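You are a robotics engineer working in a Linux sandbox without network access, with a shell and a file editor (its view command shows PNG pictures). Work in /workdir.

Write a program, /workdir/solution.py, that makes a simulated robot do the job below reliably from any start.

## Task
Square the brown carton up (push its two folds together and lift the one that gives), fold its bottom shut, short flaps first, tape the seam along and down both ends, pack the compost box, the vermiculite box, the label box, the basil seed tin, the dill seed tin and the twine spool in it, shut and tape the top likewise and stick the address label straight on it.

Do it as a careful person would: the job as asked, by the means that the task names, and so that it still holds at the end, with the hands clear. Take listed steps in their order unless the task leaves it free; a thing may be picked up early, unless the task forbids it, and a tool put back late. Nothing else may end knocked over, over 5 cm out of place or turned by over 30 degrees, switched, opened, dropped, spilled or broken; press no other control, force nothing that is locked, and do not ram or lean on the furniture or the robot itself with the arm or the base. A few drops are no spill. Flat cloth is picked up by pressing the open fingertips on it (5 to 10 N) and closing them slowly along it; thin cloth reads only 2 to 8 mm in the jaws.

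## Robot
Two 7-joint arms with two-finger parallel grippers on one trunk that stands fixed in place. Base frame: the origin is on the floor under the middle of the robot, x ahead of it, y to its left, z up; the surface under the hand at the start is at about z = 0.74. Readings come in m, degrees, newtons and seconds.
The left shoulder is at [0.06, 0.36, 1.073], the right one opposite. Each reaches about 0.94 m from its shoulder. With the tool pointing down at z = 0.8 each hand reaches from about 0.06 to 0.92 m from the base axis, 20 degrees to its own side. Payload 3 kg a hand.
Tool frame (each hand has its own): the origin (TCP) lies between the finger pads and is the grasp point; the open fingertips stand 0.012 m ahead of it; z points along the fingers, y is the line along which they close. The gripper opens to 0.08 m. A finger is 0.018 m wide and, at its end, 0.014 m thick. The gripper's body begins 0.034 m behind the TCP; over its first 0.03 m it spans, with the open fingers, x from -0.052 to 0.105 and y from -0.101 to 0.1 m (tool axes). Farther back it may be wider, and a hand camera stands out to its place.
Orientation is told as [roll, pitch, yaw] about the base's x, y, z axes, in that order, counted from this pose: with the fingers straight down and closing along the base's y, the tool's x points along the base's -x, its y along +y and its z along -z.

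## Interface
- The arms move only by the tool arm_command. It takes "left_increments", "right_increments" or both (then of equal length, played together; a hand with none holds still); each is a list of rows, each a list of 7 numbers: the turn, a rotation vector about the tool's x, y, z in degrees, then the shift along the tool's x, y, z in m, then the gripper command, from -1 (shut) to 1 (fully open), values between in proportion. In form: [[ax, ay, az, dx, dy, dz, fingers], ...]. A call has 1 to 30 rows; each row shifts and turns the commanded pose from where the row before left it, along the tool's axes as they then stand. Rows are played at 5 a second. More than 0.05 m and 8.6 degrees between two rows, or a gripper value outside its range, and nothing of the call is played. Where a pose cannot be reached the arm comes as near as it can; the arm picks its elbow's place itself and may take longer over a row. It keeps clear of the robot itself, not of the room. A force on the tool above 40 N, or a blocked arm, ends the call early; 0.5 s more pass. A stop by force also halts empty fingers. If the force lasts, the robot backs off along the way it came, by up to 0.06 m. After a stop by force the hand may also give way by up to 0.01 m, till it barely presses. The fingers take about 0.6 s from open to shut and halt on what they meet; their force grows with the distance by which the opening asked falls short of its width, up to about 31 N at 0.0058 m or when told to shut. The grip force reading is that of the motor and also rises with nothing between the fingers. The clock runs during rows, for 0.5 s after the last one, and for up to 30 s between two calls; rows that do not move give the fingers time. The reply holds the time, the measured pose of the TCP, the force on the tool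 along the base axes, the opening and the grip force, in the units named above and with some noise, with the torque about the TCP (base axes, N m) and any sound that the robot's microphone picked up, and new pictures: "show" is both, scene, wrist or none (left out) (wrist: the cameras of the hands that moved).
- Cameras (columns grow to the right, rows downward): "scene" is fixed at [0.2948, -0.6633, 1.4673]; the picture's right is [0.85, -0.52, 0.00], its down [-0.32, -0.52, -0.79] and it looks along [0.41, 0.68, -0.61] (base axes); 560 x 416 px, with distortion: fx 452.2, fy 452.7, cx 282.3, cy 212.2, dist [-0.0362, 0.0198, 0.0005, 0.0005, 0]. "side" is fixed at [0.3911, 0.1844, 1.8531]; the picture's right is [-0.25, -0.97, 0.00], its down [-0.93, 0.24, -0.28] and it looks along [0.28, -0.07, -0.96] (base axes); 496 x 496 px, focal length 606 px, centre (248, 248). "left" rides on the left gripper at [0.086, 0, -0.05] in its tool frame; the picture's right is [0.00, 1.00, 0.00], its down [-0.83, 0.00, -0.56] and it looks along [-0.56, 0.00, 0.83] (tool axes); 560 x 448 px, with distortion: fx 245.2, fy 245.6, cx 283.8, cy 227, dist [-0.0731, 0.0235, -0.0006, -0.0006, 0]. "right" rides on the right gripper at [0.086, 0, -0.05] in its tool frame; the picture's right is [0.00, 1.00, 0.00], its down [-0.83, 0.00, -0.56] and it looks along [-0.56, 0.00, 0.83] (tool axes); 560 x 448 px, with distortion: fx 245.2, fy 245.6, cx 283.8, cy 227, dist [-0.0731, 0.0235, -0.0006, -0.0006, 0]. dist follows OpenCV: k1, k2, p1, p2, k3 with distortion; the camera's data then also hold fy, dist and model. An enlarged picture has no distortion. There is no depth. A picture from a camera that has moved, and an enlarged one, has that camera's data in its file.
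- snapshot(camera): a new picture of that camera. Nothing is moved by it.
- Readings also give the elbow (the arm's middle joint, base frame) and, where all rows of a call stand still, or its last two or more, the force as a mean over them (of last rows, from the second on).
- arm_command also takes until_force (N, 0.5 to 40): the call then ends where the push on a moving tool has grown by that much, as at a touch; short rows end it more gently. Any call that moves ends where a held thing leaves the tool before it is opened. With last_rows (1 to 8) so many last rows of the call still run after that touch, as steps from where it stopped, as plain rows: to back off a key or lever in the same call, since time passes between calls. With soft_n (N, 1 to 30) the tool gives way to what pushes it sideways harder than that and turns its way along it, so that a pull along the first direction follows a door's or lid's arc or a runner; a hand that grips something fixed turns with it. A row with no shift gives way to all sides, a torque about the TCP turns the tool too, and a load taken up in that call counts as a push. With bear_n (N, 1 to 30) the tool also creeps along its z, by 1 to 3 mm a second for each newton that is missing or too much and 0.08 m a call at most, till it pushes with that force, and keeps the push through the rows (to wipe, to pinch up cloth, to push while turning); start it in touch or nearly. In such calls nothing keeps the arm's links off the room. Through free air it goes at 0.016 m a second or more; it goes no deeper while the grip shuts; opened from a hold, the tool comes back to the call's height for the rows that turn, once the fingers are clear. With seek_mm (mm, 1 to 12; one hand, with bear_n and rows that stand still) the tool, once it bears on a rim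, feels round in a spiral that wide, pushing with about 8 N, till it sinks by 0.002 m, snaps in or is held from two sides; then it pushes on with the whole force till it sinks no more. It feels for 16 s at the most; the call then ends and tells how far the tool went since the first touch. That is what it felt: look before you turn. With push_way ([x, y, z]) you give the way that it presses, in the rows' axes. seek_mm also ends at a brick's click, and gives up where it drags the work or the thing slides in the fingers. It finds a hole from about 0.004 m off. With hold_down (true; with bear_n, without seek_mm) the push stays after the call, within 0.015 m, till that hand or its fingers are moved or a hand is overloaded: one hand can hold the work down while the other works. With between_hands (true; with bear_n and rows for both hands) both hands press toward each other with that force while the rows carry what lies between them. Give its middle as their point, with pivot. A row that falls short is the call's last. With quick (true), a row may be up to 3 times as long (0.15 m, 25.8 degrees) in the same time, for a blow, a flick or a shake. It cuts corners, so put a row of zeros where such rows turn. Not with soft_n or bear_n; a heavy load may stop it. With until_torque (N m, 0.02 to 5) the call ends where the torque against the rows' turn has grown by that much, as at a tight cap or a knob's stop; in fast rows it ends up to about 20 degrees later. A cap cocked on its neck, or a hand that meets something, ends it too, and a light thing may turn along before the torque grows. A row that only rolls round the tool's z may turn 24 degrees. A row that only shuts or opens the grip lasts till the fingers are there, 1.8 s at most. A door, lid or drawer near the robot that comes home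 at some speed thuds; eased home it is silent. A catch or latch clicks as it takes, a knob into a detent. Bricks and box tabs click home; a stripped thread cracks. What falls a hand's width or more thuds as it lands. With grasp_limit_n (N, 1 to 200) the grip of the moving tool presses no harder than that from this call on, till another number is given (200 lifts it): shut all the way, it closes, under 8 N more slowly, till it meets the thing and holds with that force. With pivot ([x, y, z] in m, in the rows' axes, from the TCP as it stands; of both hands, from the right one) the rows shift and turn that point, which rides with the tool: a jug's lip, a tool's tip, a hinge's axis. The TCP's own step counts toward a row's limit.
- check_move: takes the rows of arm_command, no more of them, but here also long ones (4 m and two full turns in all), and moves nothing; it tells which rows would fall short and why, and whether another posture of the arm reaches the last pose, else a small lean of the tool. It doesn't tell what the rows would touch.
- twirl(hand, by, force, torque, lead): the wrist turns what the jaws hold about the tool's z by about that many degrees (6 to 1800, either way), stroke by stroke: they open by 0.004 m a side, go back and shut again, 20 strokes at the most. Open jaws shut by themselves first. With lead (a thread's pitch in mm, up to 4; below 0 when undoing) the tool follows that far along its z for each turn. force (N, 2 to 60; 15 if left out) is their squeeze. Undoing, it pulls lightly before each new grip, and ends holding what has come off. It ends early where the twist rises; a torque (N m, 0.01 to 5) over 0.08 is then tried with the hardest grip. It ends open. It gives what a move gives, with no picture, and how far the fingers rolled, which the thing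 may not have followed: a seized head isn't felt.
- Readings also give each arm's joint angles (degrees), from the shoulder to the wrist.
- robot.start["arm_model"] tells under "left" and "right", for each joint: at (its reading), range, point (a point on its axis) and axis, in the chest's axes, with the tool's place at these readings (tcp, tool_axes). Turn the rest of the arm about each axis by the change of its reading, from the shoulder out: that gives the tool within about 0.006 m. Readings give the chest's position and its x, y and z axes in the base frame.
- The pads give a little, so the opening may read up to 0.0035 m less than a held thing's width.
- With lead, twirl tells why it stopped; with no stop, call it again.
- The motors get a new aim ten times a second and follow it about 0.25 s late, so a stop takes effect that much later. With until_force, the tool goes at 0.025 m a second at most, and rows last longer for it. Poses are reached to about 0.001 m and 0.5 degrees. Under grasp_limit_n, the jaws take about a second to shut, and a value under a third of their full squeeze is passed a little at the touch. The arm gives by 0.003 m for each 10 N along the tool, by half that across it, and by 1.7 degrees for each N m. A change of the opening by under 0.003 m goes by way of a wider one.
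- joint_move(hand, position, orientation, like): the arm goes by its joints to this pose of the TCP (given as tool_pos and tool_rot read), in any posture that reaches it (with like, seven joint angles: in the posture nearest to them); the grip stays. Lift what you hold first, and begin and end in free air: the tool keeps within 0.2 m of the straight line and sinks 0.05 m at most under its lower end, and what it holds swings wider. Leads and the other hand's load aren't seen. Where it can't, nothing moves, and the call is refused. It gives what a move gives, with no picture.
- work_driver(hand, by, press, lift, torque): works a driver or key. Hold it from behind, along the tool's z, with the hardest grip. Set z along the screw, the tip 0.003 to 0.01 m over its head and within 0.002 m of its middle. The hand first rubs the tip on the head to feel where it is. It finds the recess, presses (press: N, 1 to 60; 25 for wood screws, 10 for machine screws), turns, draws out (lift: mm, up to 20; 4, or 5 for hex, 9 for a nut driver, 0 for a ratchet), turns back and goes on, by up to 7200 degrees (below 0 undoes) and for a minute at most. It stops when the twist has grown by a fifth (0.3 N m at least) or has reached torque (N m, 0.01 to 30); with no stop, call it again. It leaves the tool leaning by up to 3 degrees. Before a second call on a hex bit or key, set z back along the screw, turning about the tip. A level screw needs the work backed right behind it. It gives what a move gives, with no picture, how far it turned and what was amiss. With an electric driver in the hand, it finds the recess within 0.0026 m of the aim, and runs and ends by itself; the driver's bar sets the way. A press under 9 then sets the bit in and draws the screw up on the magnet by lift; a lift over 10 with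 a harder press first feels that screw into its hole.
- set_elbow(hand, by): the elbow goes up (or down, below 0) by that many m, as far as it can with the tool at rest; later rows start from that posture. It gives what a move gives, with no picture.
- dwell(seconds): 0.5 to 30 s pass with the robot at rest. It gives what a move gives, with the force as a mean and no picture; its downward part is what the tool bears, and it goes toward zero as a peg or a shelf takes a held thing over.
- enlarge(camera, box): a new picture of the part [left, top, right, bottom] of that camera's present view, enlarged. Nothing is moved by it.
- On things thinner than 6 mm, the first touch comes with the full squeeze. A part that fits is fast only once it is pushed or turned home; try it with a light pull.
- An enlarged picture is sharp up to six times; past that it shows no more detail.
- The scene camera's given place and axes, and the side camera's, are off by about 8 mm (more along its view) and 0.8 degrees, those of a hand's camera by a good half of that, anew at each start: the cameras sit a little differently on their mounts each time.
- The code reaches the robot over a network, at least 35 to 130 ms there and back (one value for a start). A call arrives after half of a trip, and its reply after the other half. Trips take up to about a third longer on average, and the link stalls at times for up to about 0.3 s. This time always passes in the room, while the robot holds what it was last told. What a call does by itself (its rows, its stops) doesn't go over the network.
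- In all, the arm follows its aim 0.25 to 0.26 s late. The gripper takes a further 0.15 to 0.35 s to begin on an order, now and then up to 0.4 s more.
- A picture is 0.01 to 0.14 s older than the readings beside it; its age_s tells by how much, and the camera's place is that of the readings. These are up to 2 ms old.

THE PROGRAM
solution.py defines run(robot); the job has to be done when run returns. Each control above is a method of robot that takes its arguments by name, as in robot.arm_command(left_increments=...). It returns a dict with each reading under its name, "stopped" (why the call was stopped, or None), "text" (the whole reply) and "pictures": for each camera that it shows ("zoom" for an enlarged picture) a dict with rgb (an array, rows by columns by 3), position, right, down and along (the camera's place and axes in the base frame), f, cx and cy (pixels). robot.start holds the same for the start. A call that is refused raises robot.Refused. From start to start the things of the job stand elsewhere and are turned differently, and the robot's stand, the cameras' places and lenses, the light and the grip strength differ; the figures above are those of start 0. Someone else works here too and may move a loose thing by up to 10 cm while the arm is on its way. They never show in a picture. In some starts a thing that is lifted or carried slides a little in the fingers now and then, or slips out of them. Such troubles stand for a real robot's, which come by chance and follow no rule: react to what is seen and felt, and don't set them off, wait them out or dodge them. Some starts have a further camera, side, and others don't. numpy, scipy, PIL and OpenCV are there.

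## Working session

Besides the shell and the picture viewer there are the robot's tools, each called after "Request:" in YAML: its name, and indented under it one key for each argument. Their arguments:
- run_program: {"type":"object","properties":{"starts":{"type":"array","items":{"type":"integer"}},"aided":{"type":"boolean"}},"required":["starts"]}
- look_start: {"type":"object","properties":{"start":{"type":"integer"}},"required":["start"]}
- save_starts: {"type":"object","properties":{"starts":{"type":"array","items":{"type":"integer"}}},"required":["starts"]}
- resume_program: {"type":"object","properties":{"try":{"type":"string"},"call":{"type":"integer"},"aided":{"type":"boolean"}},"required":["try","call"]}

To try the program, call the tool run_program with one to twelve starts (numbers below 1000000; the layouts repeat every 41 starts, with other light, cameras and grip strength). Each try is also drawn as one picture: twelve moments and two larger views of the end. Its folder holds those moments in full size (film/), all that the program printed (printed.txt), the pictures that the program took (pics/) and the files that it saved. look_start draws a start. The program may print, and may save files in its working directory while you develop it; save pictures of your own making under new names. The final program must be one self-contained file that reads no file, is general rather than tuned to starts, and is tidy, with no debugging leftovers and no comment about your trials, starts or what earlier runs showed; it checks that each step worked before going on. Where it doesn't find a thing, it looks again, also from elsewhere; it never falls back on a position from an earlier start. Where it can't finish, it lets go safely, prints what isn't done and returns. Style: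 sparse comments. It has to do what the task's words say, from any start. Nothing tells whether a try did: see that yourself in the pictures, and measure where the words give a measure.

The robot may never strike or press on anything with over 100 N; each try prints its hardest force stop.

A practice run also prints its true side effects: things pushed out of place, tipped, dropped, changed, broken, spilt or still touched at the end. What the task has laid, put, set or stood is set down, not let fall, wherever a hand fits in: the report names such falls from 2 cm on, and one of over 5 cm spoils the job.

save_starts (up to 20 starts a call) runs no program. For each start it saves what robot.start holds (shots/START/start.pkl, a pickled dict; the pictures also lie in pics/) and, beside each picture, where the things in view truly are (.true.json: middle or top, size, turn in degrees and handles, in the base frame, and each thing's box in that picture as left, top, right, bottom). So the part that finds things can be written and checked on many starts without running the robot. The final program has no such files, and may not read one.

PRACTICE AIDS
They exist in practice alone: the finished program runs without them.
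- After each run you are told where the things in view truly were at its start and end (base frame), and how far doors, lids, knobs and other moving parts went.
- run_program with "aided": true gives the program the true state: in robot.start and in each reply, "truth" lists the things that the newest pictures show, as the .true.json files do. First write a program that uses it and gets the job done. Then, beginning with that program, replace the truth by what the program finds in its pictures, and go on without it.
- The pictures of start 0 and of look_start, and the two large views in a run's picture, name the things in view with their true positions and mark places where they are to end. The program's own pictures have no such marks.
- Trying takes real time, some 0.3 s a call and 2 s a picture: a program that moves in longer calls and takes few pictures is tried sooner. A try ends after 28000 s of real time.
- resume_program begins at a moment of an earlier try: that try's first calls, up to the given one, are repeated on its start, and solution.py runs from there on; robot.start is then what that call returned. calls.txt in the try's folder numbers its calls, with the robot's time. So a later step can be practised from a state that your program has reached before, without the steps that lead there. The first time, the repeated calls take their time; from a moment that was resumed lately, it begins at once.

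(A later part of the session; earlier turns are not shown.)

```bash
cd /workdir; cat src/f_job.py
```

```text
# ---------------------------------------------------------------- hand poses at the carton

def on_flap(hinge, out, angle, radius, lean, inside=False):
    """Fingertips on a flap's outer or inner face, so far from its hinge."""
    R = leaning(out, lean)
    along = cos(angle) * Z - sin(angle) * out
    normal = (-1 if inside else 1) * (sin(angle) * Z + cos(angle) * out)
    if inside == (angle > -lean) and angle != -lean:
        edge = hinge + FLAP * along + (FLAP - radius) * R[:, 2]
        return outer_tip_at(edge, R, 0.03) if inside else inner_tip_at(edge + CARD * normal, R, 0.03)
    clear = 0.009 * abs(R[:, 0] @ normal) + (0 if inside else CARD)
    return hinge + radius * along + clear * normal - TIP * R[:, 2], R, 0.03


def folding(hinge, out, angle, radius, lean, aside=0):
    """The hand starts upright but for a tilt aside, which keeps its wrist off the other's."""
    p, R, gap = on_flap(hinge, out, angle, np.interp(angle, (-40, 0, 80), (0.058, 0.056, radius)),
                        np.interp(angle, (0, 45), (0, lean)))
    tilted = turn(-out, np.interp(angle, (5, 35), (aside, 0))) @ R
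    return p + TIP * (R - tilted)[:, 2], tilted, gap


def steps(start, end, by):
    return [*np.arange(start, end, by), end]


def gun_pose(roller, along, tilt):
    """The hand's pose with the roller at a point and the handle tilted from upright toward along."""
    handle, roll = sin(tilt) * along + cos(tilt) * Z, sin(tilt) * Z - cos(tilt) * along
    R = frame(np.cross(handle, roll) * cos(GUN_PITCH) - handle * sin(GUN_PITCH), -handle)
    return roller + GUN_GRIP * handle + 0.034 * roll, R


def seating(slip):
    """The gun's turn and shift in the tool frame, from its nod and sway (degrees) and its slide (mm) in the jaws."""
    return Rotation.from_rotvec(np.radians(slip[:2]) @ GUN_AXES[1:]).as_matrix(), slip[2] / 1000 * GUN_AXES[0]


def hub_slip(view):
    """How the held gun lies in the jaws, by the outline of its red hub; nan if that does not show."""
    red = view.tone[..., 0] + view.tone[..., 1]
    mask = cv2.morphologyEx((red > 0.7 * np.percentile(red[:250, :330], 75)).astype(np.uint8), cv2.MORPH_OPEN, np.ones((7, 7)))
    outlines = cv2.findContours(mask, cv2.RETR_EXTERNAL, cv2.CHAIN_APPROX_NONE)[0]
    outline = max(outlines, key=cv2.contourArea, default=np.zeros((0, 1, 2), int))[::4]
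    outline = outline[view.clear[outline[:, 0, 1], outline[:, 0, 0]] > 0]
    if len(outline) < 40:
        return np.full(3, np.nan)
    flat = cv2.undistortPoints((outline - view.middle) / view.focal, np.eye(3), vec(*view.lens))[:, 0]
    rays = np.c_[flat, np.ones(len(flat))] @ CAMERA_AXES.T

    def misses(slip):
        Q, shift = seating(slip)
        centre, normal = Q @ (vec(0.1036 - GUN_GRIP, 0.026, -0.021) @ GUN_AXES + shift) - CAMERA, Q @ GUN_AXES[2]
        return 1000 * (np.linalg.norm(rays * (centre @ normal / (rays @ normal))[:, None] - centre, axis=1) - 0.036)

    found = least_squares(misses, np.zeros(3), loss='cauchy')
    return found.x if np.median(np.abs(found.fun)) < 1 else np.full(3, np.nan)


def pinching(hand, tip, toward, dip):
    R = frame(toward * cos(dip) - Z * sin(dip), SIDE[hand] * np.cross(Z, toward))
    return tip - TIP * R[:, 2], R


# ---------------------------------------------------------------- the job

SURVEYS = [[((0.36, 0.25, 1.17), (0.62, 0.25), (0, 1)), ((0.5, 0.4, 1.17), (0.68, 0.22), (1, 1)),
            ((0.66, 0.46, 1.17), (0.62, 0.16), (1, 0)), ((0.72, 0.24, 1.17), (0.5, 0.2), (0, -1)),
            ((0.5, 0.24, 1.15), (0.46, 0.2), (1, -1))],
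           [((0.4, 0.2, 1.16), (0.45, 0.42), (-1, 1)), ((0.6, 0.38, 1.16), (0.85, 0.4), (0, 1)),
            ((0.62, 0.22, 1.17), (0.8, 0.1), (1, 1)), ((0.36, 0.3, 1.17), (0.38, 0.12), (1, 0))]]
RETRIES = 3
TAIL = 0.048


class Job:
    def __init__(self, robot):
        self.arms = Arms(robot)
        self.flat, self.gun, self.label, self.leaflet, self.goods = make_things()
        self.carton = Carton()
        self.bare = dict.fromkeys(HANDS)
        self.table = self.stand = self.front = self.held = None
        self.zones, self.packed, self.views, self.homes = [], [], [], {}
        self.slip = self.first_slip = np.zeros(3)
        self.holding = self.peeled = None

    # ------------------------------------------------------------ looking

    def view(self, hand):
        picture = self.arms.robot.snapshot(camera=hand)['pictures'][hand]
        view = View(picture, self.arms.mount[hand], self.arms.gap(hand), self.bare[hand])
        self.bare[hand] = view.bare
        return view

    def look(self, goals, work=None):
        self.arms.travel(goals, self.height(), work, hold=1)
        return [self.view(h) for h in goals]

    def height(self):
        """The height at which the fingers clear all that is within the arms' usual reach."""
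        if self.crowded() or self.held and self.held[0] is self.leaflet:
            return 1.09 if self.carton.pose is None else 1.135
        if self.carton.pose is None:
            return 0.92
        return max(1.0, placed(np.vstack(self.carton.bodies()), self.carton.pose)[:, 2].max() + 0.085)

    def crowded(self):
        return self.leaflet.pose is not None and apart(ground(STAND_ZONE, STANDS[-1]), self.leaflet.footprint()) < 0

    def rest(self, *hands, outward=10):
        self.arms.travel({h: home(h, outward) for h in hands}, self.height())
        for hand in hands:
            self.arms.unwind(hand, outward)

    def settle(self, hands):
        self.rest(*[h for h in hands if abs(self.arms.joints(h)[2]) > 60])

    def free_hands(self):
        return ['right'] if self.holding else [OTHER[self.peeled]] if self.peeled else HANDS

    def make_way(self, hand):
        if OTHER[hand] in self.free_hands() and self.arms.place(OTHER[hand])[1] * SIDE[hand] > -0.35:
            self.rest(OTHER[hand])

    def scan(self, poses):
        views = []
        for eye, target, right in poses:
            views += self.look({h: (*looking(vec(*eye) * (1, m, 1), vec(target[0], m * target[1], TABLE),
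                                             vec(m * right[0], right[1], 0)), OPEN)
                                for h, m in SIDE.items() if h in self.free_hands()})
        return views

    def box(self):
        return self.flat if self.carton.pose is None else self.carton

    def others(self, thing=None):
        things = [self.box(), self.gun, self.label, self.leaflet] + [g for g in self.goods if g not in self.packed]
        return [t for t in things if t is not thing and t.pose is not None]

    def survey(self):
        """Finds all things, and with them how the cameras sit on the hands."""
        things = [self.flat, self.gun, self.label, self.leaflet] + self.goods
        arms, flat, mounts, views = self.arms, self.flat, list(self.arms.mount.values()), []
        arms.go({h: [(level(p, max(1.12, p[2])), R)] for h, (p, R) in arms.aim.items()})
        for poses in SURVEYS:
            views += self.scan(poses)
            bare = bare_cells(views)
            self.table = bare[hull(bare), :2]
            for thing in things:
                if thing.pose is None and find(thing, views, self.table, taken=self.others(), tolerance=5):
                    if thing is flat:
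                        fit([flat], views, (10, 5), mounts)
            fit([t for t in self.others() if t is not self.leaflet], views, (6, 4, 3), mounts)
            missing = [t.name for t in things if t.pose is None]
            if not missing:
                break
        else:
            raise Failed('not found: ' + ', '.join(missing))
        before = flat.pose
        close = self.look({h: (flat.centre(0.14) + 0.13 * m * Y, leaning(m * Y, 0)) for h, m in SIDE.items()})
        fit([flat], close, (14, 10, 6))
        if agreement(flat, close, 8)[0] > 0.7 and not moved(flat, before):
            flat.pose = before
            fit([t for t in things if t is not self.leaflet], views + close, (10, 6, 4, 3), mounts)
        else:
            self.locate(flat, 'left')
        for hand in HANDS:
            arms.resync(hand)

    def overhead(self, hand, place, height):
        out = level(place - SHOULDER[hand], 0)
        eye = level(SHOULDER[hand] + unit(out) * np.clip(dist(out) - 0.1, 0.3, 0.58), height)
        return (*looking(eye, level(place, TABLE), np.cross(Z, out)), OPEN)

    def locate(self, thing, hand, views=None):
        """Finds a thing again: in the given pictures, else from above its last place, else from all round."""
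        def spot(views, near):
            if thing in self.goods and thing.fallen:
                return find_fallen(thing, views, self.table, near, self.others(thing))
            return (follow(thing, views) and (near is not None or not thing.sided)
                    or find(thing, views, self.table, near, self.others(thing)))

        if thing is not self.leaflet:
            if views and spot(views, thing.pose):
                return
            self.make_way(hand)
            if spot(self.look({hand: self.overhead(hand, thing.centre(), 1.16)}), thing.pose):
                return
        if not any(spot(self.scan(poses), None) for poses in SURVEYS):
            raise Failed(f'the {thing.name} is not to be found')

    def measure(self):
        """Looks at the carton from both sides; returns its middle, its axis and its cross axis."""
        carton, middle = self.carton, self.frame()[0]
        views = self.look({h: (*looking(level(middle + 0.29 * SIDE[h] * Y, max(1.14, middle[2] + 0.33)),
                                        middle + 0.05 * Z, SIDE[h] * X), OPEN) for h in self.free_hands()})
        expected = carton.pose
        if carton.middle == HALF_WIDTH:
            guesses = [np.r_[expected[:3], skew, expected[4:]] for skew in (20, 40, 55, 70, 85)]
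        else:
            guesses = [np.r_[expected[:6], long, long] for long in (-73, -35, 0, 25, 50, 90)]
        for carton.pose in [expected] + guesses:
            if follow(carton, views) or find(carton, views, self.table, expected, self.others(carton), 2.5):
                break
        else:
            carton.pose = expected
            raise Failed('the carton is not as it should be')
        self.views = views
        self.rest(*[h for h in self.free_hands() if not self.arms.untwist(h)])
        astray = dist(carton.pose[:2], self.stand[:2]) + abs(carton.pose[2] - self.stand[2]) / 400
        if astray > 0.03 and carton.middle != HALF_WIDTH and self.free_hands() == HANDS:
            self.tumble(0, carton.middle, (0, 0.02))
            self.measure()
        return self.frame()

    # ------------------------------------------------------------ handling things

    def choose(self, thing, place=None, packing=False, hands=None, least=6):
        """The best hand and grasp for a thing at a place, or None; for packing, with the open carton standing by."""
        grasps = {self.gun: [GUN_GRASP], self.leaflet: LEAFLET_GRASPS}.get(thing) or good_grasps(thing, packing)
        others = self.others(thing)
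        if packing and self.box() is self.flat:
            others[0] = Carton()
            others[0].expect(self.stand, self.stand[2], HALF_HEIGHT, 0, -80)
        hands = hands or ([self.label_hand()] if thing is self.leaflet else self.free_hands())
        return best_grasp(thing.pose if place is None else place, grasps, walls(others), hands, least)

    def serves(self, thing, place, least=14):
        """Whether the job can go on with the thing at that place."""
        if thing is self.leaflet:
            poses = hand_pose(self.gun.pose, GUN_GRASP), (*self.label_end(-0.05, 0.06), 0.03), (*self.label_end(0, 0), 0.03)
            return min(room(pose, walls([thing], place)) for pose in poses) > 0.015
        if thing is self.gun:
            return bearing(place - SHOULDER['right']) < 22 and self.choose(thing, place, hands=['right'])
        return self.choose(thing, place, True, HANDS, least)

    def approach(self, thing, touches, above, path=()):
        """Brings the hands over a thing and looks; False if it is no longer where that was planned for."""
        planned = thing.pose
        self.settle(touches)
        goals = {h: shifted(hand_pose(planned, t), (above - t.spot[2]) * Z) for h, t in touches.items()}
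        work = {h: [hand_pose(p, t) for p in (planned, *path)] for h, t in touches.items()}
        work = {h: way + [shifted(way[-1], (0.2 if thing is self.gun else 0.07) * Z)] for h, way in work.items()}
        if thing is self.leaflet:
            self.locate(thing, None)
            self.rest(*HANDS)
        else:
            self.locate(thing, next(iter(touches)), self.look(goals, work))
        if moved(thing, planned):
            return False
        if not all(self.arms.arrived(h, goal) for h, goal in goals.items()):
            self.arms.travel(goals, self.height(), work)
        return True

    def take(self, thing, hand, grasp):
        arms = self.arms
        self.make_way(hand)
        above = 0.1 if thing is self.gun else max(0.07, grasp.spot[2] + 0.04 + 0.02 * (thing is self.leaflet))
        if not self.approach(thing, {hand: grasp}, above):
            return False
        pose = hand_pose(thing.pose, grasp)
        arms.move(hand, shifted(pose, (above - 0.015 - grasp.spot[2]) * Z))
        if not arms.move(hand, pose, until_force=6):
            arms.squeeze(hand, GENTLE if thing in self.goods else UNLIMITED)
            if -0.007 < arms.gap(hand) - grasp.width < 0.003:
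                self.homes.setdefault(thing, thing.pose)
                thing.sided = False  # from here on it is known which end is which
                self.held, self.slip = (thing, hand, grasp), np.zeros(3)
                if thing is self.gun:
                    self.first_slip = hub_slip(self.view(hand))
                arms.shift(hand, 0.02 * Z, 0.07 * Z, step=0.025, hold=1)
                self.check_hold()
                return True
            arms.release(hand, grasp.opening)
        arms.shift(hand, 0.07 * Z, step=0.025)
        return False

    def gripping(self):
        _, hand, grasp = self.held
        return self.arms.opening[hand] == SHUT and self.arms.gap(hand) > grasp.width - 0.009

    def check_hold(self):
        if not self.gripping():
            raise Failed(f'the {self.held[0].name} slipped out of the fingers')

    def check_seat(self):
        """Notes how the gun has turned and slid in the jaws since it was gripped."""
        self.check_hold()
        slip = hub_slip(self.view(self.held[1])) - np.nan_to_num(self.first_slip)
        if np.isfinite(slip).all():
            self.slip = slip

    def seated(self, pose):
        Q, shift = seating(self.slip)
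        return pose[0] - pose[1] @ shift, pose[1] @ Q.T

    def set_down(self, place):
        arms, (thing, hand, grasp) = self.arms, self.held
        down = self.seated(hand_pose(place, grasp))
        if thing is self.gun and arms.axes(hand)[2, 2] > -0.7:
            middle, u, _ = self.frame()
            arms.steer(hand, [gun_pose(middle + 0.21 * u + 0.16 * Z, -u, -10), home(hand, 0, 0.68)])
< truncated lines 305-682 >
...spot + side * w + up * Z, R) for side, up in
                            ((0.045, 0.048), (-0.005, 0.048), (-0.005, 0.02), (0, 0.005))], step=0.01)
        self.hold_flaps(spot, R, 14, 'seam')
        arms.shift('right', 0.03 * Z + 0.005 * u, 0.15 * Z + 0.1 * u)

    # ------------------------------------------------------------ tape

    def seal(self, shut):
        if not self.holding:
            shut()
        self.measure()
        for _ in range(RETRIES + 1):
            choice = self.choose(self.gun, least=2)
            if choice and self.take(self.gun, *choice):
                break
        else:
            raise Failed('the tape gun could not be gripped')
        self.tape()
        if self.packed and self.homes[self.gun][1] < 0:
            self.zones = [ground(PEEL_ZONE, self.label.pose)]
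            self.put_down(self.homes[self.gun], 0.006)
        else:
            self.set_down(self.gun.pose)
        self.rest('right')
        self.measure()
        if min(self.carton.pose[6:]) < 78 or not self.tape_shows():
            raise Failed('the tape does not hold all along')

    def tape(self):
        """Runs the tape up one end, along the seam and down the other end, while the left hand holds the flaps."""
        arms, (middle, u, w) = self.arms, self.frame()
        top = middle + HALF_HEIGHT * Z
        first, last = top + HALF_LENGTH * u, top - HALF_LENGTH * u

        def at(edge, ahead, up, tilt):
            return self.seated(gun_pose(edge - ahead * u + up * Z, -u, tilt))

        def roll(edge, *points, **options):
            arms.move('right', *[at(edge, *p) for p in points], **options)
            self.check_hold()
            return arms.heard

        def meet(pose, way):
            beyond = arms.touch('right', pose, 0.016 * way, 2, 0.002)
            if abs(beyond) > 0.013:
                raise Failed('the roller did not meet the end of the carton')
            return beyond

        self.rest('right', outward=0)
        arms.move('right', home('right', 0, 0.68))
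        self.check_hold()
        high = TABLE + 0.21 - top[2]
        work = [at(first, *p) for p in ((-0.04, high, -25), (-0.03, -TAIL, -45), (-0.006, -TAIL, -45), (-0.006, 0.012, -45),
                                        (0.005, 0.012, -15), (0.065, 0.012, -15), (0.15, 0.012, 14))]
        work += [at(last, *p) for p in ((0, 0.012, 40), (0.022, -0.004, 65), (0.012, -TAIL, 65), (0.015, -TAIL, 31))]
        for tilt in (-3, 8):
            arms.steer('right', [at(first, -0.06, high + 0.02, tilt), at(first, -0.04, high, tilt)], work, wrist_over)
            if arms.joints('right')[4] < -100:
                break
        else:
            raise Failed('the right wrist did not turn over')
        self.check_seat()
        if np.abs(self.slip / (14, 6, 22)).max() > 1:
            raise Failed('the tape gun has slid in the jaws')
        roll(first, (-0.04, high, -25), (-0.028, -TAIL, -45), step=0.02, hold=2)
        first = first - u * meet(at(first, -0.012, -TAIL, -45), -u)
        roll(first, (-0.005, -TAIL, -45), step=0.003, hold=3)
        roll(first, (-0.005, -0.004, -45), step=0.005, hold=2)
        roll(first, (-0.008, 0.003, -45), (-0.009, 0.01, -38), (-0.005, 0.016, -26), (0.002, 0.016, -15),
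             (0.005, 0.012, -15), step=0.004, sweep=3)
        arms.press('right', arms.aim['right'], 6, 4)
        arms.press('right', shifted(arms.aim['right'], -0.06 * u), 6, 2, step=0.004)
        if 'rip' not in arms.heard or 'snap' in arms.heard:
            raise Failed('the tape did not take on the flaps')
        if self.holding == 'seam':
            self.hold_aside()
        up = arms.place('right')[2] - at(first, 0, 0, -15)[0][2]
        for ahead, tilt in ((-0.127, -8), (-0.097, 2), (-0.067, 14), (-0.037, 26), (-0.007, 38)):
            arms.press('right', at(last, ahead, up, tilt), 6, 3, step=0.006, sweep=2)
            self.check_hold()
            if not arms.arrived('right', at(last, ahead, 0.012, tilt), 0.014):
                raise Failed('the roller did not follow the seam')
            up = arms.place('right')[2] - at(last, 0, 0, tilt)[0][2]
        last = last + (up - 0.011) * Z
        roll(last, (0.004, 0.01, 44), (0.016, 0.007, 54), (0.023, -0.004, 65), step=0.004, sweep=2.5, hold=1)
        last = last + u * meet(at(last, 0.012, -0.004, 65), u)
        roll(last, (0.007, -0.008, 65), (0.006, -0.014, 65), (0.006, -TAIL, 65), step=0.004, hold=2)
        for ahead, tilt in ((0.011, 50), (0.01, 41), (0.011, 36), (0.012, 31)):
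            if 'snap' in roll(last, (ahead, -TAIL, tilt), step=0.006, sweep=2, hold=2):
                break
        roll(last, (0.035, -TAIL, 41), step=0.01)
        self.release_flaps()
        arms.move('right', at(last, 0.035, 0.03, 41), gun_pose(top + 0.07 * Z - 0.03 * w, -u, 10), step=0.03)

    def hold_aside(self):
        """Once the tape holds the flaps, the left hand leaves the seam and steadies the carton from its side."""
        arms, (middle, u, w) = self.arms, self.frame()
        R, spot = leaning(w, 35), middle + HALF_HEIGHT * Z + 0.066 * w
        self.holding = None
        arms.shift('left', 0.02 * Z, step=0.005)
        arms.shift('left', 0.06 * Z - 0.05 * u)
        arms.steer('left', [(outer_tip_at(spot + 0.07 * Z + 0.08 * w - 0.15 * u, R)[0], leaning(unit(w - u), 35)),
                            outer_tip_at(spot + 0.06 * Z + 0.05 * w, R)], [outer_tip_at(spot, R)], elbow_out)
        arms.move('left', outer_tip_at(spot + 0.006 * Z, R))
        self.hold_flaps(spot, R, 16, 'side')

    def release_flaps(self):
        self.holding = None
        self.arms.shift('left', 0.03 * Z, step=0.01)
        self.arms.shift('left', 0.12 * Z + 0.06 * self.frame()[2])
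        self.rest('left')

    def tape_shows(self):
        """Compares the colour on the seam's line with the card's beside it, on top and on both ends."""
        middle, u, w = self.frame()
        top = middle + HALF_HEIGHT * Z
        spots = [(top + a * u, Z) for a in np.linspace(-0.09, 0.09, 7)]
        spots += [(top + k * HALF_LENGTH * u - down * Z, k * u) for k in (1, -1) for down in (0.012, 0.028)]
        shown = []
        for spot, normal in spots:
            found = [view.sample(view.tone[..., 1] - view.tone[..., 0], spot + np.outer((-0.05, -0.007, 0.007, 0.05), w))[0]
                     for view in self.views if unit(view.eye - spot) @ normal > 0.15]
            shown.append(max([abs(v[1:3].mean() - v[::3].mean()) for v in found], default=1))
        self.shown = shown
        return min(shown) > 0.22

    # ------------------------------------------------------------ packing

    def open_top(self):
        if max(self.carton.pose[6:]) > -58:
            self.splay(True, -135)

    def pack(self):
        self.open_top()
        if max(self.carton.pose[4:6]) > 14:
            self.splay(False, -28)
        for good in self.goods:
            for _ in range(2 * RETRIES):
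                if good not in self.packed:
                    self.pack_one(good)
            if good not in self.packed:
                raise Failed(f'the {good.name} could not be packed')
        self.measure()

    def pack_one(self, good):
        arms = self.arms
        choice = self.choose(good, packing=True)
        if choice is None:
            self.put_aside(good)
            return
        hand, grasp = choice
        if not self.take(good, hand, grasp):
            return
        middle, u, w = self.frame()
        spot, R = middle + good.slot[0] * u + good.slot[1] * w, leaning(-np.sign(good.slot[0]) * u, 0)
        entry = spot + (np.clip(good.slot[0], -0.032, 0.032) - good.slot[0]) * u  # clear of the short flaps' edges
        rim = middle[2] + LONG_HINGE
        arms.travel({hand: (level(entry, self.height()), R)}, self.height(), {hand: [(level(spot, rim - 0.04), R)]})
        arms.move(hand, (level(entry, rim + 0.06), R))
        arms.move(hand, (level(entry, rim + 0.024), R), (level(spot, rim + 0.008), R), step=0.009)
        if arms.touch(hand, (level(spot, rim - 0.037), R), -0.008 * Z, 5) < -0.025:
            raise Failed(f'something is in the way of the {good.name}')
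        self.check_hold()
        arms.release(hand, grasp.width + 0.006)
        self.packed.append(good)
        self.held = None
        arms.move(hand, (level(spot, rim + 0.008), R), (level(entry, rim + 0.06), R), (level(entry, self.height()), R))

    # ------------------------------------------------------------ label

    def label_hand(self):
        return 'left' if self.label.pose[1] > 0 else 'right'

    def label_end(self, ahead, up):
        axis = self.label.axis()
        return pinching(self.label_hand(), self.label.centre(0.08 + up) + (ahead - 0.043) * axis, axis, 45)

    def peel_label(self):
        """Pinches the label's overhanging end and draws it off its liner."""
        arms, hand, end = self.arms, self.label_hand(), self.label_end
        self.rest(OTHER[hand])
        self.locate(self.label, hand, self.look({hand: (*end(-0.05, 0.06), 0.03)}, {hand: [end(0, 0), end(0, 0.145)]}))
        arms.travel({hand: (*end(-0.04, 0.002), 0.03)}, arms.place(hand)[2] - 0.01)
        arms.move(hand, end(0, 0.002), step=0.01, hold=1)
        arms.move(hand, (*end(0, -0.003), SHUT), hold=5)
        self.peeled = hand
        arms.move(hand, end(0, 0.01), end(0.005, 0.035), end(0.01, 0.065), end(0, 0.105), end(-0.04, 0.145), step=0.01, hold=1)
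        if coloured([self.view(hand)], placed(grid(0, 0.05, -0.03, 0.03, 0.075), self.label.pose), WHITE) > 0.45:
            self.peeled = None
            raise Failed('the label stayed on its feeder')

    def make_room(self):
        """Sets the finished carton aside where the leaflet, if that was moved, has to go back."""
        if self.leaflet in self.homes:
            zone = self.leaflet.footprint(self.homes[self.leaflet] + 0.02 * X)
            self.stand = self.free_place(self.carton, vec(0.6, 0.03, -90), [zone], 0.04, lambda place: True)
            self.measure()

    def stick_label(self):
        """Lowers the hanging label onto the front flap, far end first, and presses it down."""
        if not self.peeled:
            self.make_room()
            self.peel_label()
        arms, hand, other, (middle, u, w) = self.arms, self.peeled, OTHER[self.peeled], self.measure()
        spot = middle + (HALF_HEIGHT - 0.0005) * Z + 0.036 * np.sign(self.front @ w) * w
        u = -SIDE[hand] * u

        def lowering(angle):
            dip = max(angle, 45)
            free = 0.105 * (1 - math.radians(dip - angle) ** 2 / 10)
            return pinching(hand, spot - 0.057 * u + free * (cos(angle) * u + sin(angle) * Z), -u, dip)

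        def dab(ahead, up):
            return outer_tip_at(spot - ahead * u + up * Z, leaning(-u, 22), 0.03)

        arms.travel({other: shifted(dab(0.2, 0.06), 0.16 * SIDE[other] * w)}, self.height(), {other: [dab(0.047, 0), dab(-0.05, 0)]})
        arms.travel({hand: pinching(hand, spot - 0.057 * u + 0.14 * Z, -u, 90)}, TABLE + 0.24,
                    {hand: [lowering(75), lowering(45), lowering(14)]}, hold=4)
        arms.move(hand, shifted(lowering(75), 0.02 * Z), step=0.01, hold=2)
        arms.move(hand, lowering(75), step=0.004, hold=2)
        arms.move(hand, *map(lowering, steps(70, 14, -5)), hold=2)
        arms.move(other, dab(0.08, 0.03), dab(0.045, 0.008), step=0.02)
        arms.move(other, dab(0.045, -0.003), step=0.004, hold=2)
        arms.grip(hand, 0.012, 5)
        self.peeled = None
        arms.shift(hand, 0.04 * u, step=0.004)
        arms.shift(hand, 0.1 * Z + 0.14 * u)
        for ahead in (0.025, 0.005, -0.015, -0.035, -0.05):
            arms.move(other, *arms.by(other, 0.015 * Z), dab(ahead, 0.01))
            arms.move(other, dab(ahead, -0.003), step=0.005, hold=2)
        arms.shift(other, 0.03 * Z)
        self.measure()
        if coloured(self.views, placed(grid(-0.05, 0.05, -0.03, 0.03, spot[2] - TABLE), (*spot[:2], bearing(u))), WHITE) < 0.35:
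            raise Failed('the label is not on the carton')

    # ------------------------------------------------------------ the whole

    def steps(self):
        return [('find the things', self.survey), ('square the carton', self.square_up),
                ('stand it on end', self.stand_up), ('shut and tape its bottom', lambda: self.seal(self.shut_bottom)),
                ('turn it over', self.turn_over), ('pack the goods', self.pack),
                ('shut and tape its top', lambda: self.seal(self.shut_top)), ('stick the label on', self.stick_label),
                ('put things back', self.put_back)]

    def look_for_dropped(self):
        """A good that was lost over the open carton and is not on the table has fallen in."""
        (thing, hand, grasp), self.held = self.held, None
        where, thing.fallen = self.arms.place(hand), True
        self.arms.release(hand, OPEN)
        if dist(where[:2], hand_pose(thing.pose, grasp)[0][:2]) > 0.05:
            thing.pose = vec(*where[:2], thing.pose[2])
        try:
            self.locate(thing, hand)
        except Failed:
            if not (thing in self.goods and self.carton.middle == HALF_HEIGHT and dist(where[:2], self.carton.pose[:2]) < 0.15):
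                raise
            self.packed.append(thing)

    def let_go(self):
        """After a mishap: lifts the hands, and sets down or looks for what was held."""
        arms = self.arms
        with contextlib.suppress(Failed):  # the loss of a thing may stop the move after it, too
            arms.shift(self.free_hands()[0], 0 * Z)
        for hand in self.free_hands():
            arms.resync(hand)
            push = arms.force(hand)
            arms.shift(hand, 0.008 * unit(push) * (dist(push) > 5) + 0.01 * Z, 0.1 * Z, step=0.02)
        if self.holding == 'side':
            self.release_flaps()
        if self.held:
            if self.gripping():
                self.put_down(self.held[0].pose, 0, self.held[1])
            else:
                self.look_for_dropped()
        self.rest(*self.free_hands())

    def attempt(self, step):
        for tries in range(2 * RETRIES):
            try:
                if tries:
                    self.let_go()
                    if self.carton.pose is not None and not self.holding:
                        self.measure()
                return step()
            except Failed as trouble:
                print(f'Trouble: {trouble}.')
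        raise Failed('it did not work out')


def run(robot):
    job = Job(robot)
    steps = job.steps()
    for k, (_, step) in enumerate(steps):
        try:
            job.attempt(step)
        except (Failed, robot.Refused):
            print('Not done: ' + ', '.join(name for name, _ in steps[k:]) + '.')
            job.holding = None
            with contextlib.suppress(Failed, robot.Refused):
                job.let_go()
            return
    print('The carton is packed, taped and labelled.')
```

```bash
cd /workdir; sed -n 296,690p src/f_job.py
```

```text
        Q, shift = seating(self.slip)
        return pose[0] - pose[1] @ shift, pose[1] @ Q.T

    def set_down(self, place):
        arms, (thing, hand, grasp) = self.arms, self.held
        down = self.seated(hand_pose(place, grasp))
        if thing is self.gun and arms.axes(hand)[2, 2] > -0.7:
            middle, u, _ = self.frame()
            arms.steer(hand, [gun_pose(middle + 0.21 * u + 0.16 * Z, -u, -10), home(hand, 0, 0.68)])
        arms.travel({hand: shifted(down, 0.06 * Z)}, self.height(), {hand: [down]})
        if thing is self.gun:
            self.check_seat()
            down = self.seated(hand_pose(place, grasp))
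        arms.move(hand, shifted(down, 0.025 * Z), step=0.02, hold=1)
        if arms.touch(hand, down, -0.006 * Z, 4) < -0.018:
            raise Failed(f'something is in the way of the {thing.name}')
        self.check_hold()
        arms.release(hand, grasp.opening)
        thing.pose, self.held = place, None
        arms.shift(hand, 0.02 * Z, 0.07 * Z, hold=1)
        self.locate(thing, hand, [self.view(hand)])

    def free_place(self, thing, near, zones, spacing, suits, spins=(0,)):
        """The pose nearest to the given one that keeps off the zones and other things, and suits."""
        shapes = [t.footprint() for t in self.others(thing)]
        inset = min(0.045, depth_in(self.table, thing.footprint(self.homes.get(thing))).min() - 0.001)
        offsets = np.vstack([grid(-0.45, 0.66, -0.69, 0.69, spin, 0.015).reshape(-1, 3) for spin in spins])
        places = near + offsets[np.argsort(np.hypot(*offsets.T[:2]) + np.abs(offsets[:, 2]) / 600)]
        inside = (depth_in(self.table, places) > 0.01) & (np.max([depth_in(s, places) for s in zones + shapes], 0) < 0)
        for spacing, inset in ((spacing, inset), (min(spacing, 0.012), inset - np.ptp(thing.bodies()[0]) / 7)):
            for place in places[inside]:
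                shape = thing.footprint(place)
                if (depth_in(self.table, shape).min() > inset and all(apart(shape, zone) > 0.02 for zone in zones)
                        and all(apart(shape, s) > spacing for s in shapes) and suits(place)):
                    return place
        raise Failed(f'there is no free place for the {thing.name}')

    def put_down(self, near, spacing, then=None):
        """Sets the held thing down where it serves the job or, if a hand is named, where that one can take it."""
        thing, hand, grasp = self.held
        obstacles = walls(self.others(thing))

        def suits(place):
            least = 6 if dist(place, self.homes[thing]) < 0.04 or thing is self.leaflet else 14
            return (best_grasp(place, [grasp], obstacles, [hand], least)
                    and (self.choose(thing, place, hands=[then], least=least) if then else self.serves(thing, place)))

        self.set_down(self.free_place(thing, near, self.zones, spacing, suits, range(-90, 91, 15) if thing.period else (0,)))

    def put_aside(self, thing):
        choice = thing is self.gun and self.choose(thing, hands=['right']) or self.choose(thing)
        if choice is None:
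            self.draw_out(thing)
        elif self.take(thing, *choice):
            self.put_down(thing.pose, 0.03, 'right' if thing is self.gun and choice[0] == 'left' else None)

    def drag(self, thing, touches, path):
        """Slides a thing along a path under the fingertips."""
        arms, sink = self.arms, {}
        arms.go({h: [shifted(hand_pose(thing.pose, t), 0.009 * Z)] for h, t in touches.items()})
        for hand, touch in touches.items():
            pose = hand_pose(thing.pose, touch)
            arms.touch(hand, pose, -0.01 * Z, 4)
            sink[hand] = (arms.place(hand) - pose[0]) * Z - 0.0025 * Z
        arms.go({h: [shifted(hand_pose(p, t), sink[h]) for p in path] for h, t in touches.items()}, step=0.02, sweep=5)
        arms.go({h: arms.by(h, 0.02 * Z, (0.11 if thing is self.flat else 0.06) * Z) for h in touches}, hold=1)
        thing.pose = path[-1]
        self.locate(thing, next(iter(touches)), [self.view(h) for h in touches])

    def draw_out(self, thing):
        """Slides a thing that no hand can grip where it lies to where one can."""
        others = self.others(thing)
        touches = touches_on(GUN_HUB, 0.03) if thing is self.gun else touches_on(thing.parts[0].max(0) * Z, 0.002)
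        choice = thing is not self.leaflet and best_grasp(thing.pose, touches, walls(others))
        if not choice:
            raise Failed(f'no hand gets at the {thing.name}')
        hand, touch = choice

        def suits(place):
            path = np.linspace(thing.pose, place, 8)[1:]
            return (all(apart(thing.footprint(p), t.footprint()) > 0.003 for p in path for t in others)
                    and self.choose(thing, place, least=10)
                    and all(best_grasp(p, [touch], walls(others), [hand]) for p in path))

        self.make_way(hand)
        if self.approach(thing, {hand: touch._replace(opening=0.06)}, touch.spot[2] + 0.06):
            self.homes.setdefault(thing, thing.pose)
            self.drag(thing, {hand: touch}, [thing.pose] * 2 + [self.free_place(thing, thing.pose, [], 0.015, suits)])

    def clear_zones(self, things):
        """Puts aside what lies in the zones or would be out of reach later on."""
        for _ in range(16):
            blocking = [t for t in things if min(apart(zone, t.footprint()) for zone in self.zones) < 0.01
                        or not self.serves(t, t.pose, 6)]
            if not blocking:
                return
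            self.put_aside(next(filter(self.choose, blocking), blocking[0]))
        raise Failed('the work place could not be cleared')

    def put_back(self):
        self.zones = []
        for thing, place in reversed([item for item in self.homes.items() if item[0] not in self.packed]):
            hand = 'left' if place[1] > 0 else 'right'
            for _ in range(RETRIES + 1):
                choice = moved(thing, place, 0.032, 20) and (self.choose(thing, hands=[hand]) or self.choose(thing))
                if choice and self.take(thing, *choice):
                    self.put_down(place, 0.006 if choice[0] == hand else 0.04, hand)
            if moved(thing, place, 0.045, 28):
                raise Failed(f'the {thing.name} is not back in its place')
        self.rest(*HANDS)

    # ------------------------------------------------------------ squaring

    def bring_flat(self):
        """Clears a work place and slides the flat carton there."""
        flat, loose = self.flat, [self.gun] + self.goods
        for _ in range(RETRIES + 2):
            if self.crowded():
                self.zones = [ground(ARMS_ZONE, (0, 0, 0))]
                self.put_aside(self.leaflet)
                continue
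            stuck = [t for t in loose if not self.choose(t)]
            self.stand, goal, lag, swept, needed = plan_work(flat, loose, stuck, [self.label, self.leaflet], self.table)
            self.zones = swept + needed
            for thing in loose * 2:
                if min(apart(zone, thing.footprint()) for zone in swept) < 0.01:
                    self.put_aside(thing)
            touches, free = flat_touches(flat.pose, goal), min(apart(zone, t.footprint()) for zone in swept for t in loose)
            if free > 0.009 and self.approach(flat, touches, 0.12, drag_path(flat.pose, goal, lag)):
                self.drag(flat, touches, drag_path(flat.pose, goal, lag))
                if not moved(flat, goal, 0.02, 8):
                    self.zones = needed
                    self.clear_zones(loose)
                    return
        raise Failed('the flat carton did not slide to the work place')

    def wall_pusher(self, crease, u):
        """The pose of the hand that raises the end wall, by that wall's angle."""
        near = min((np.cross(Z, u), np.cross(u, Z)), key=lambda v: v[0])

        def pose(angle):
            squeeze = np.interp(angle, (2.3, 3, 5, 10, 20, 40, 75), (0.004, 0.008, 0.011, 0.011, 0.008, 0.003, 0))
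            lean = np.interp(angle, (10, 55, 68, 95, 110), (20, 20, 7, 7, 0))
            z, across = -Z * cos(lean) - u * sin(lean), u * cos(lean) - Z * sin(lean)
            fold = crease + 0.1495 * (cos(angle) * u + sin(angle) * Z)
            if angle < 68:
                inset = np.interp(angle, (10, 30), (0, 0.003))
                p = fold + (CARD * sin(angle) - squeeze) * u - 0.02 * across - (TIP - inset) * z
            else:
                sink = np.interp(angle, (68, 79, 100, 120), (0, 0.005, 0.005, 0.0008))
                p = fold + (CARD - squeeze - 0.04 * cos(lean)) * u + (CARD - sink) * Z + 0.02 * across - TIP * z
            return p, frame(z, near), 0.04

        return pose

    def fold_hands(self, u):
        """The hand at the fold that stays down, and the one at the fold that gives."""
        return HANDS if u[1] < 0 else HANDS[::-1]

    def feel_folds(self):
        """Sets the fingertips against both folds of the flat carton; returns where the lower one is."""
        arms, c, u = self.arms, self.flat.centre(), self.flat.axis()
        still, mover = self.fold_hands(u)
        push = self.wall_pusher(c + 0.0295 * u + CARD * Z, u)
        stop = inner_tip_at(c - 0.192 * u + CARD * Z, leaning(-u, 8), 0.06)
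        beside = shifted(push(2.3), 0.017 * u - 0.0005 * Z)
        arms.travel({still: shifted(stop, 0.03 * Z), mover: shifted(beside, 0.03 * Z)}, TABLE + 0.1,
                    {still: [stop, (stop[0], leaning(-u, 28))], mover: [push(a) for a in steps(3, 133, 10)]})
        arms.go({still: [shifted(stop, 0.008 * Z)], mover: [beside]}, step=0.012)
        for hand, pose, low in ((still, stop, 0.001), (mover, beside, 0.0042)):
            beyond = arms.touch(hand, shifted(pose, -low * Z), -0.005 * Z, 2.5, 0.002)
            if abs(beyond) > 0.005:
                raise Failed('the table was not felt beside the carton')
            arms.mount[hand][8] -= beyond
            arms.resync(hand)
        arms.go({still: [stop, shifted(stop, 0.01 * u)], mover: [beside]}, step=0.004)
        if abs(arms.touch(mover, shifted(beside, -0.014 * u), -0.012 * u, 4, 0.005)) > 0.012:
            raise Failed('the fold was not felt')
        return arms.place(still) + arms.axes(still) @ vec(-0.009, 0, TIP)

    def raise_wall(self, corner, u, start, end):
        """One hand stops the lower fold; the other pushes the fold that gives and lifts it past upright."""
        arms, (still, mover) = self.arms, self.fold_hands(u)
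        push = self.wall_pusher(level(corner + 0.2095 * u, TABLE + CARD), u)

        def stopping(angle):
            lean = np.interp(angle, (30, 60), (8, 28))
            z = 0.018 * sin(lean) + np.interp(angle, (20, 40), (0.001, 0.0035))
            back = np.interp(angle, (0, 30, 60, 75), (0, -0.001, 0.001, -0.001))
            if angle > 70:
                back = min(back, ((z + 0.0644) * cos(angle) - CARD) / sin(angle) - 0.0126)
            return inner_tip_at(level(corner + back * u, TABLE + z), leaning(-u, lean), 0.06)

        angles = [start] + [a for a in (3, 5, 7, 10, 10, 10, *range(13, 65, 3), *range(66, 95, 2)) if a > start]
        ways = {still: [stopping(a) for a in angles], mover: [push(a) for a in angles]}
        if self.carton.pose is not None:
            clear = {still: shifted(ways[still][0], -0.012 * u + 0.002 * Z), mover: shifted(ways[mover][0], 0.012 * u + 0.003 * Z)}
            arms.travel({h: shifted(pose, 0.06 * Z) for h, pose in clear.items()}, self.height(), ways)
            arms.go({h: [pose] for h, pose in clear.items()}, step=0.015)
        self.carton.expect(corner + 0.1045 * u, bearing(u), HALF_WIDTH)
        arms.go(ways, step=0.012, hold=2)
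        arms.shift(still, -0.01 * u + 0.01 * Z, -0.035 * u + 0.12 * Z)
        self.rest(still)
        arms.move(mover, *map(push, steps(96, end, 3)))
        arms.wait(7)
        arms.move(mover, *map(push, steps(end - 3, 90, -3)), hold=2)
        arms.shift(mover, 0.01 * Z + 0.003 * u, step=0.005)
        arms.shift(mover, 0.05 * Z + 0.04 * u)

    def square_up(self):
        if self.carton.pose is None:
            self.bring_flat()
            self.raise_wall(self.feel_folds(), self.flat.axis(), 2.3, 133)
        for extra in range(RETRIES):
            middle, u, _ = self.measure()
            if self.carton.pose[3] < 9:
                self.front = np.cross(Z, u)
                return
            self.raise_wall(middle - 0.1045 * u, u, max(2.3, 90 - self.carton.pose[3]), 135 + 3 * extra)
        raise Failed('the carton does not stay square')

    # ------------------------------------------------------------ turning the carton

    def tumble(self, angle, ahead, touch, lead=(0.5, 0.6)):
        """Lifts the carton between both hands, turns it about its length and stands it at the work place."""
        arms, carton, lead = self.arms, self.carton, dict(zip(HANDS, lead))
        start, below = carton.centre(carton.middle), carton.middle
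        spin = wrap(self.stand[2] - carton.pose[2], 180)
        u = heading(self.stand[2] - spin)
        touch = touch[0] * np.cross(Z, u) + touch[1] * Z

        def pose(hand, t, gap, lift=0.015):
            whole = turn(Z, spin * t) @ turn(u, angle * t)
            out, up, lean = -SIDE[hand] * u, turn(u, -angle * lead[hand]) @ Z, 20 if hand == 'left' else 45
            middle = level(start + (self.stand - start) * t, TABLE + below * cos(angle * t) + ahead * abs(sin(angle * t)) + lift)
            R = whole @ frame(-up * cos(lean) - out * sin(lean), out)
            return inner_tip_at(middle + whole @ (touch + out * (HALF_LENGTH + gap)), R, 0.02)

        times = np.linspace(0, 1, 17)
        arms.fly({h: [pose(h, 0, 0.04, 0.1)] for h in HANDS},
                 {h: [pose(h, 0, 0.03, 0), *[pose(h, t, 0) for t in times], pose(h, 1, 0.03, 0.12)] for h in HANDS})
        arms.go({h: [pose(h, 0, 0.03, 0.02), pose(h, 0, 0.015, 0)] for h in HANDS})
        gap = -0.002
        for _ in range(4):
            arms.go({h: [pose(h, 0, gap, 0)] for h in HANDS}, step=0.006, hold=2)
            squeeze = (arms.force('right') - arms.force('left')) @ u / 2
            if squeeze > 6.5 or gap < -0.008:
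                break
            gap -= min(0.003, (8.5 - squeeze) / 2400)
        if squeeze < 4:
            arms.go({h: [pose(h, 0, 0.03, 0), pose(h, 0, 0.04, 0.12)] for h in HANDS})
            raise Failed('the carton was not between the hands')
        arms.go({h: [pose(h, t, gap) for t in times] for h in HANDS}, step=0.02)
        arms.go({h: [pose(h, 1, gap, 0), pose(h, 1, 0.01, 0)] for h in HANDS}, step=0.004)
        arms.go({h: [pose(h, 1, 0.03, 0), pose(h, 1, 0.03, 0.12)] for h in HANDS})
        carton.expect(self.stand, self.stand[2], ahead, *(() if angle else carton.pose[[4, 6]]))

    def stand_up(self):
        """Stands the open carton on its top flaps."""
        if self.carton.middle == HALF_WIDTH:
            if self.carton.axis()[1] < 0:
                self.tumble(-90, ON_FLAPS, (-0.015, 0.053), (0.3, 0.3))
            else:
                self.tumble(90, ON_FLAPS, (0.015, 0.053))
            self.measure()

    def turn_over(self):
        self.carton.bottom = HALF_HEIGHT
        for below, ahead, touch in ((ON_FLAPS, HALF_WIDTH, (0.053, 0.025)), (HALF_WIDTH, HALF_HEIGHT, (0.015, 0.053))):
            if self.carton.middle == below:
                self.tumble(90, ahead, touch)
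                self.measure()

    # ------------------------------------------------------------ flaps

    def frame(self):
        return self.carton.centre(self.carton.middle), self.carton.axis(), np.cross(Z, self.carton.axis())

    def hinges(self, long):
        """For each hand, the middle of a long or short flap's hinge and the way out from it."""
        middle, u, w = self.frame()
        return {h: (middle + (LONG_HINGE * Z + 0.075 * out if long else SHORT_HINGE * Z + 0.105 * out), out)
                for h, out in facing(w if long else u).items()}

    def splay(self, long, angle):
        """Bends two flaps outward, out of the hands' way."""
        arms, hinges, flaps = self.arms, self.hinges(long), slice(6, 8) if long else slice(4, 6)
        start = max(0, *self.carton.pose[flaps]) + 10

        def pose(h, a):
            hinge, out = hinges[h]
            return on_flap(hinge + 0.04 * np.cross(Z, out) * (long and start > 20), out, a, 0.055, 22, inside=True)

        arms.travel({h: shifted(pose(h, start), 0.07 * Z + 0.05 * hinges[h][1]) for h in HANDS}, self.height(),
                    {h: [pose(h, a) for a in steps(start, angle, -20)] for h in HANDS})
        arms.go({h: [shifted(pose(h, start), 0.04 * Z), pose(h, start)] for h in HANDS}, step=0.025)
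        arms.go({h: [pose(h, a) for a in steps(start - 10, angle, -5)] for h in HANDS}, hold=4)
        arms.go({h: [pose(h, a) for a in range(angle, -20, 10)] + [shifted(pose(h, -25), 0.05 * Z)] for h in HANDS})
        self.carton.pose[flaps] = sprung = 0.6 * angle + 8
        self.measure()
        if max(self.carton.pose[flaps]) > sprung + 15:
            raise Failed('the flaps do not stay out of the way')

    def fold_pair(self, long, start, end, leans, radius, stay=1):
        arms, hinges = self.arms, self.hinges(long)

        def pose(h, a):
            return folding(*hinges[h], a, radius, leans[HANDS.index(h)], 8 * long)

        def above(h, a, off):
            hinge, out = hinges[h]
            return (level(pose(h, a)[0] + off * out, hinge[2] + 0.13), *pose(h, a)[1:])

        arms.travel({h: above(h, start, 0.01) for h in HANDS}, self.height(),
                    {h: [pose(h, a) for a in steps(start, end, 20)] for h in HANDS})
        arms.go({h: [shifted(pose(h, start), 0.01 * hinges[h][1])] for h in HANDS}, step=0.025)
        arms.go({h: [pose(h, a) for a in steps(start, end, 6)] for h in HANDS})
        arms.wait(stay)
        arms.go({h: [pose(h, a) for a in np.arange(end, 59, -8)] + [above(h, 60, 0.06)] for h in HANDS})

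    def shut_bottom(self):
        if min(self.carton.pose[6:]) < 30:
            self.splay(True, -70)
            self.fold_pair(False, -10, 157, (6, 20), 0.034, 12)
            self.carton.pose[4:6] = 87
            self.measure()
            self.fold_pair(True, -60, 98, (38, 25), 0.04)
            self.carton.pose[6:] = 48
            self.measure()
        if min(self.carton.pose[6:]) < 30:
            raise Failed('the long flaps did not fold')
        self.press_shut()

    def press_shut(self):
        middle, u, _ = self.frame()
        R, spot = leaning(-u, 21), middle + HALF_HEIGHT * Z - 0.088 * u
        self.arms.travel({'left': outer_tip_at(spot + 0.09 * Z, R, OPEN)}, self.height(), {'left': [outer_tip_at(spot, R)]})
        self.arms.move('left', outer_tip_at(spot + 0.05 * Z, R), outer_tip_at(spot + 0.005 * Z, R), step=0.008)
        self.hold_flaps(spot, R, 14, 'seam')

    def hold_flaps(self, spot, R, force, where):
        self.arms.move('left', outer_tip_at(spot + 0.001 * Z, R), step=0.004)
        self.arms.bear_down('left', force)
        lowest = self.arms.place('left') + self.arms.axes('left') @ vec(0.009, 0, TIP)
        if not -0.012 < lowest[2] - spot[2] < 0.005:
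            raise Failed('the flaps do not lie flat')
        self.holding = where
        self.carton.pose[4:] = 90

    def shut_top(self):
        """The short flaps spring back over the goods, so one hand holds while the other folds."""
        arms = self.arms
        if min(self.carton.pose[6:]) > 45:
            self.press_shut()
            return
        fresh = min(self.carton.pose[6:]) < 8
        if fresh:
            self.open_top()
            self.fold_pair(False, min(4, *self.carton.pose[4:6]) - 12, 106, (8, 25), 0.045)
            self.carton.pose[4:6] = 53
            self.measure()
        middle, u, w = self.frame()
        out, rim, top = facing(w), middle + LONG_HINGE * Z, middle + HALF_HEIGHT * Z

        def pose(h, a):
            along, lean = (0.082, 22) if h == 'right' else (-0.035, 35)
            return *folding(rim + 0.075 * out[h] + along * u, out[h], a, 0.04, lean)[:2], 0.01

        def fold(h, start):
            p, R, gap = pose(h, start)
            way = [(p + 0.015 * out[h], R), *[pose(h, a) for a in steps(start, 97, 6)]]
            arms.fly({h: [(level(p + 0.02 * out[h], rim[2] + 0.13), R, gap)]}, {h: way})
            arms.move(h, *way, hold=2)

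        if fresh:
            holding = inner_tip_at(rim + 0.045 * w + 0.006 * Z, leaning(w, 25), OPEN)
            arms.travel({'left': shifted(holding, 0.07 * Z)}, self.height(), {'left': [holding]})
            arms.move('left', holding, step=0.01, hold=1)
            fold('right', -82)
            arms.move('left', shifted(holding, 0.054 * Z + 0.02 * w), shifted(holding, 0.094 * Z + 0.08 * w))
            fold('left', -82)
            arms.move('left', *[pose('left', a) for a in range(90, 10, -8)], shifted(pose('left', 18), 0.06 * Z + 0.03 * w))
        else:
            fold('right', 0)
        R, spot = leaning(-u, 21), top - 0.088 * u
        arms.fly({'left': [outer_tip_at(spot + 0.045 * w + 0.11 * Z, R, OPEN)]}, {'left': [outer_tip_at(spot, R)]})
        arms.move('left', *[outer_tip_at(spot + side * w + up * Z, R) for side, up in
                            ((0.045, 0.048), (-0.005, 0.048), (-0.005, 0.02), (0, 0.005))], step=0.01)
        self.hold_flaps(spot, R, 14, 'seam')
        arms.shift('right', 0.03 * Z + 0.005 * u, 0.15 * Z + 0.1 * u)

    # ------------------------------------------------------------ tape

    def seal(self, shut):
        if not self.holding:
```

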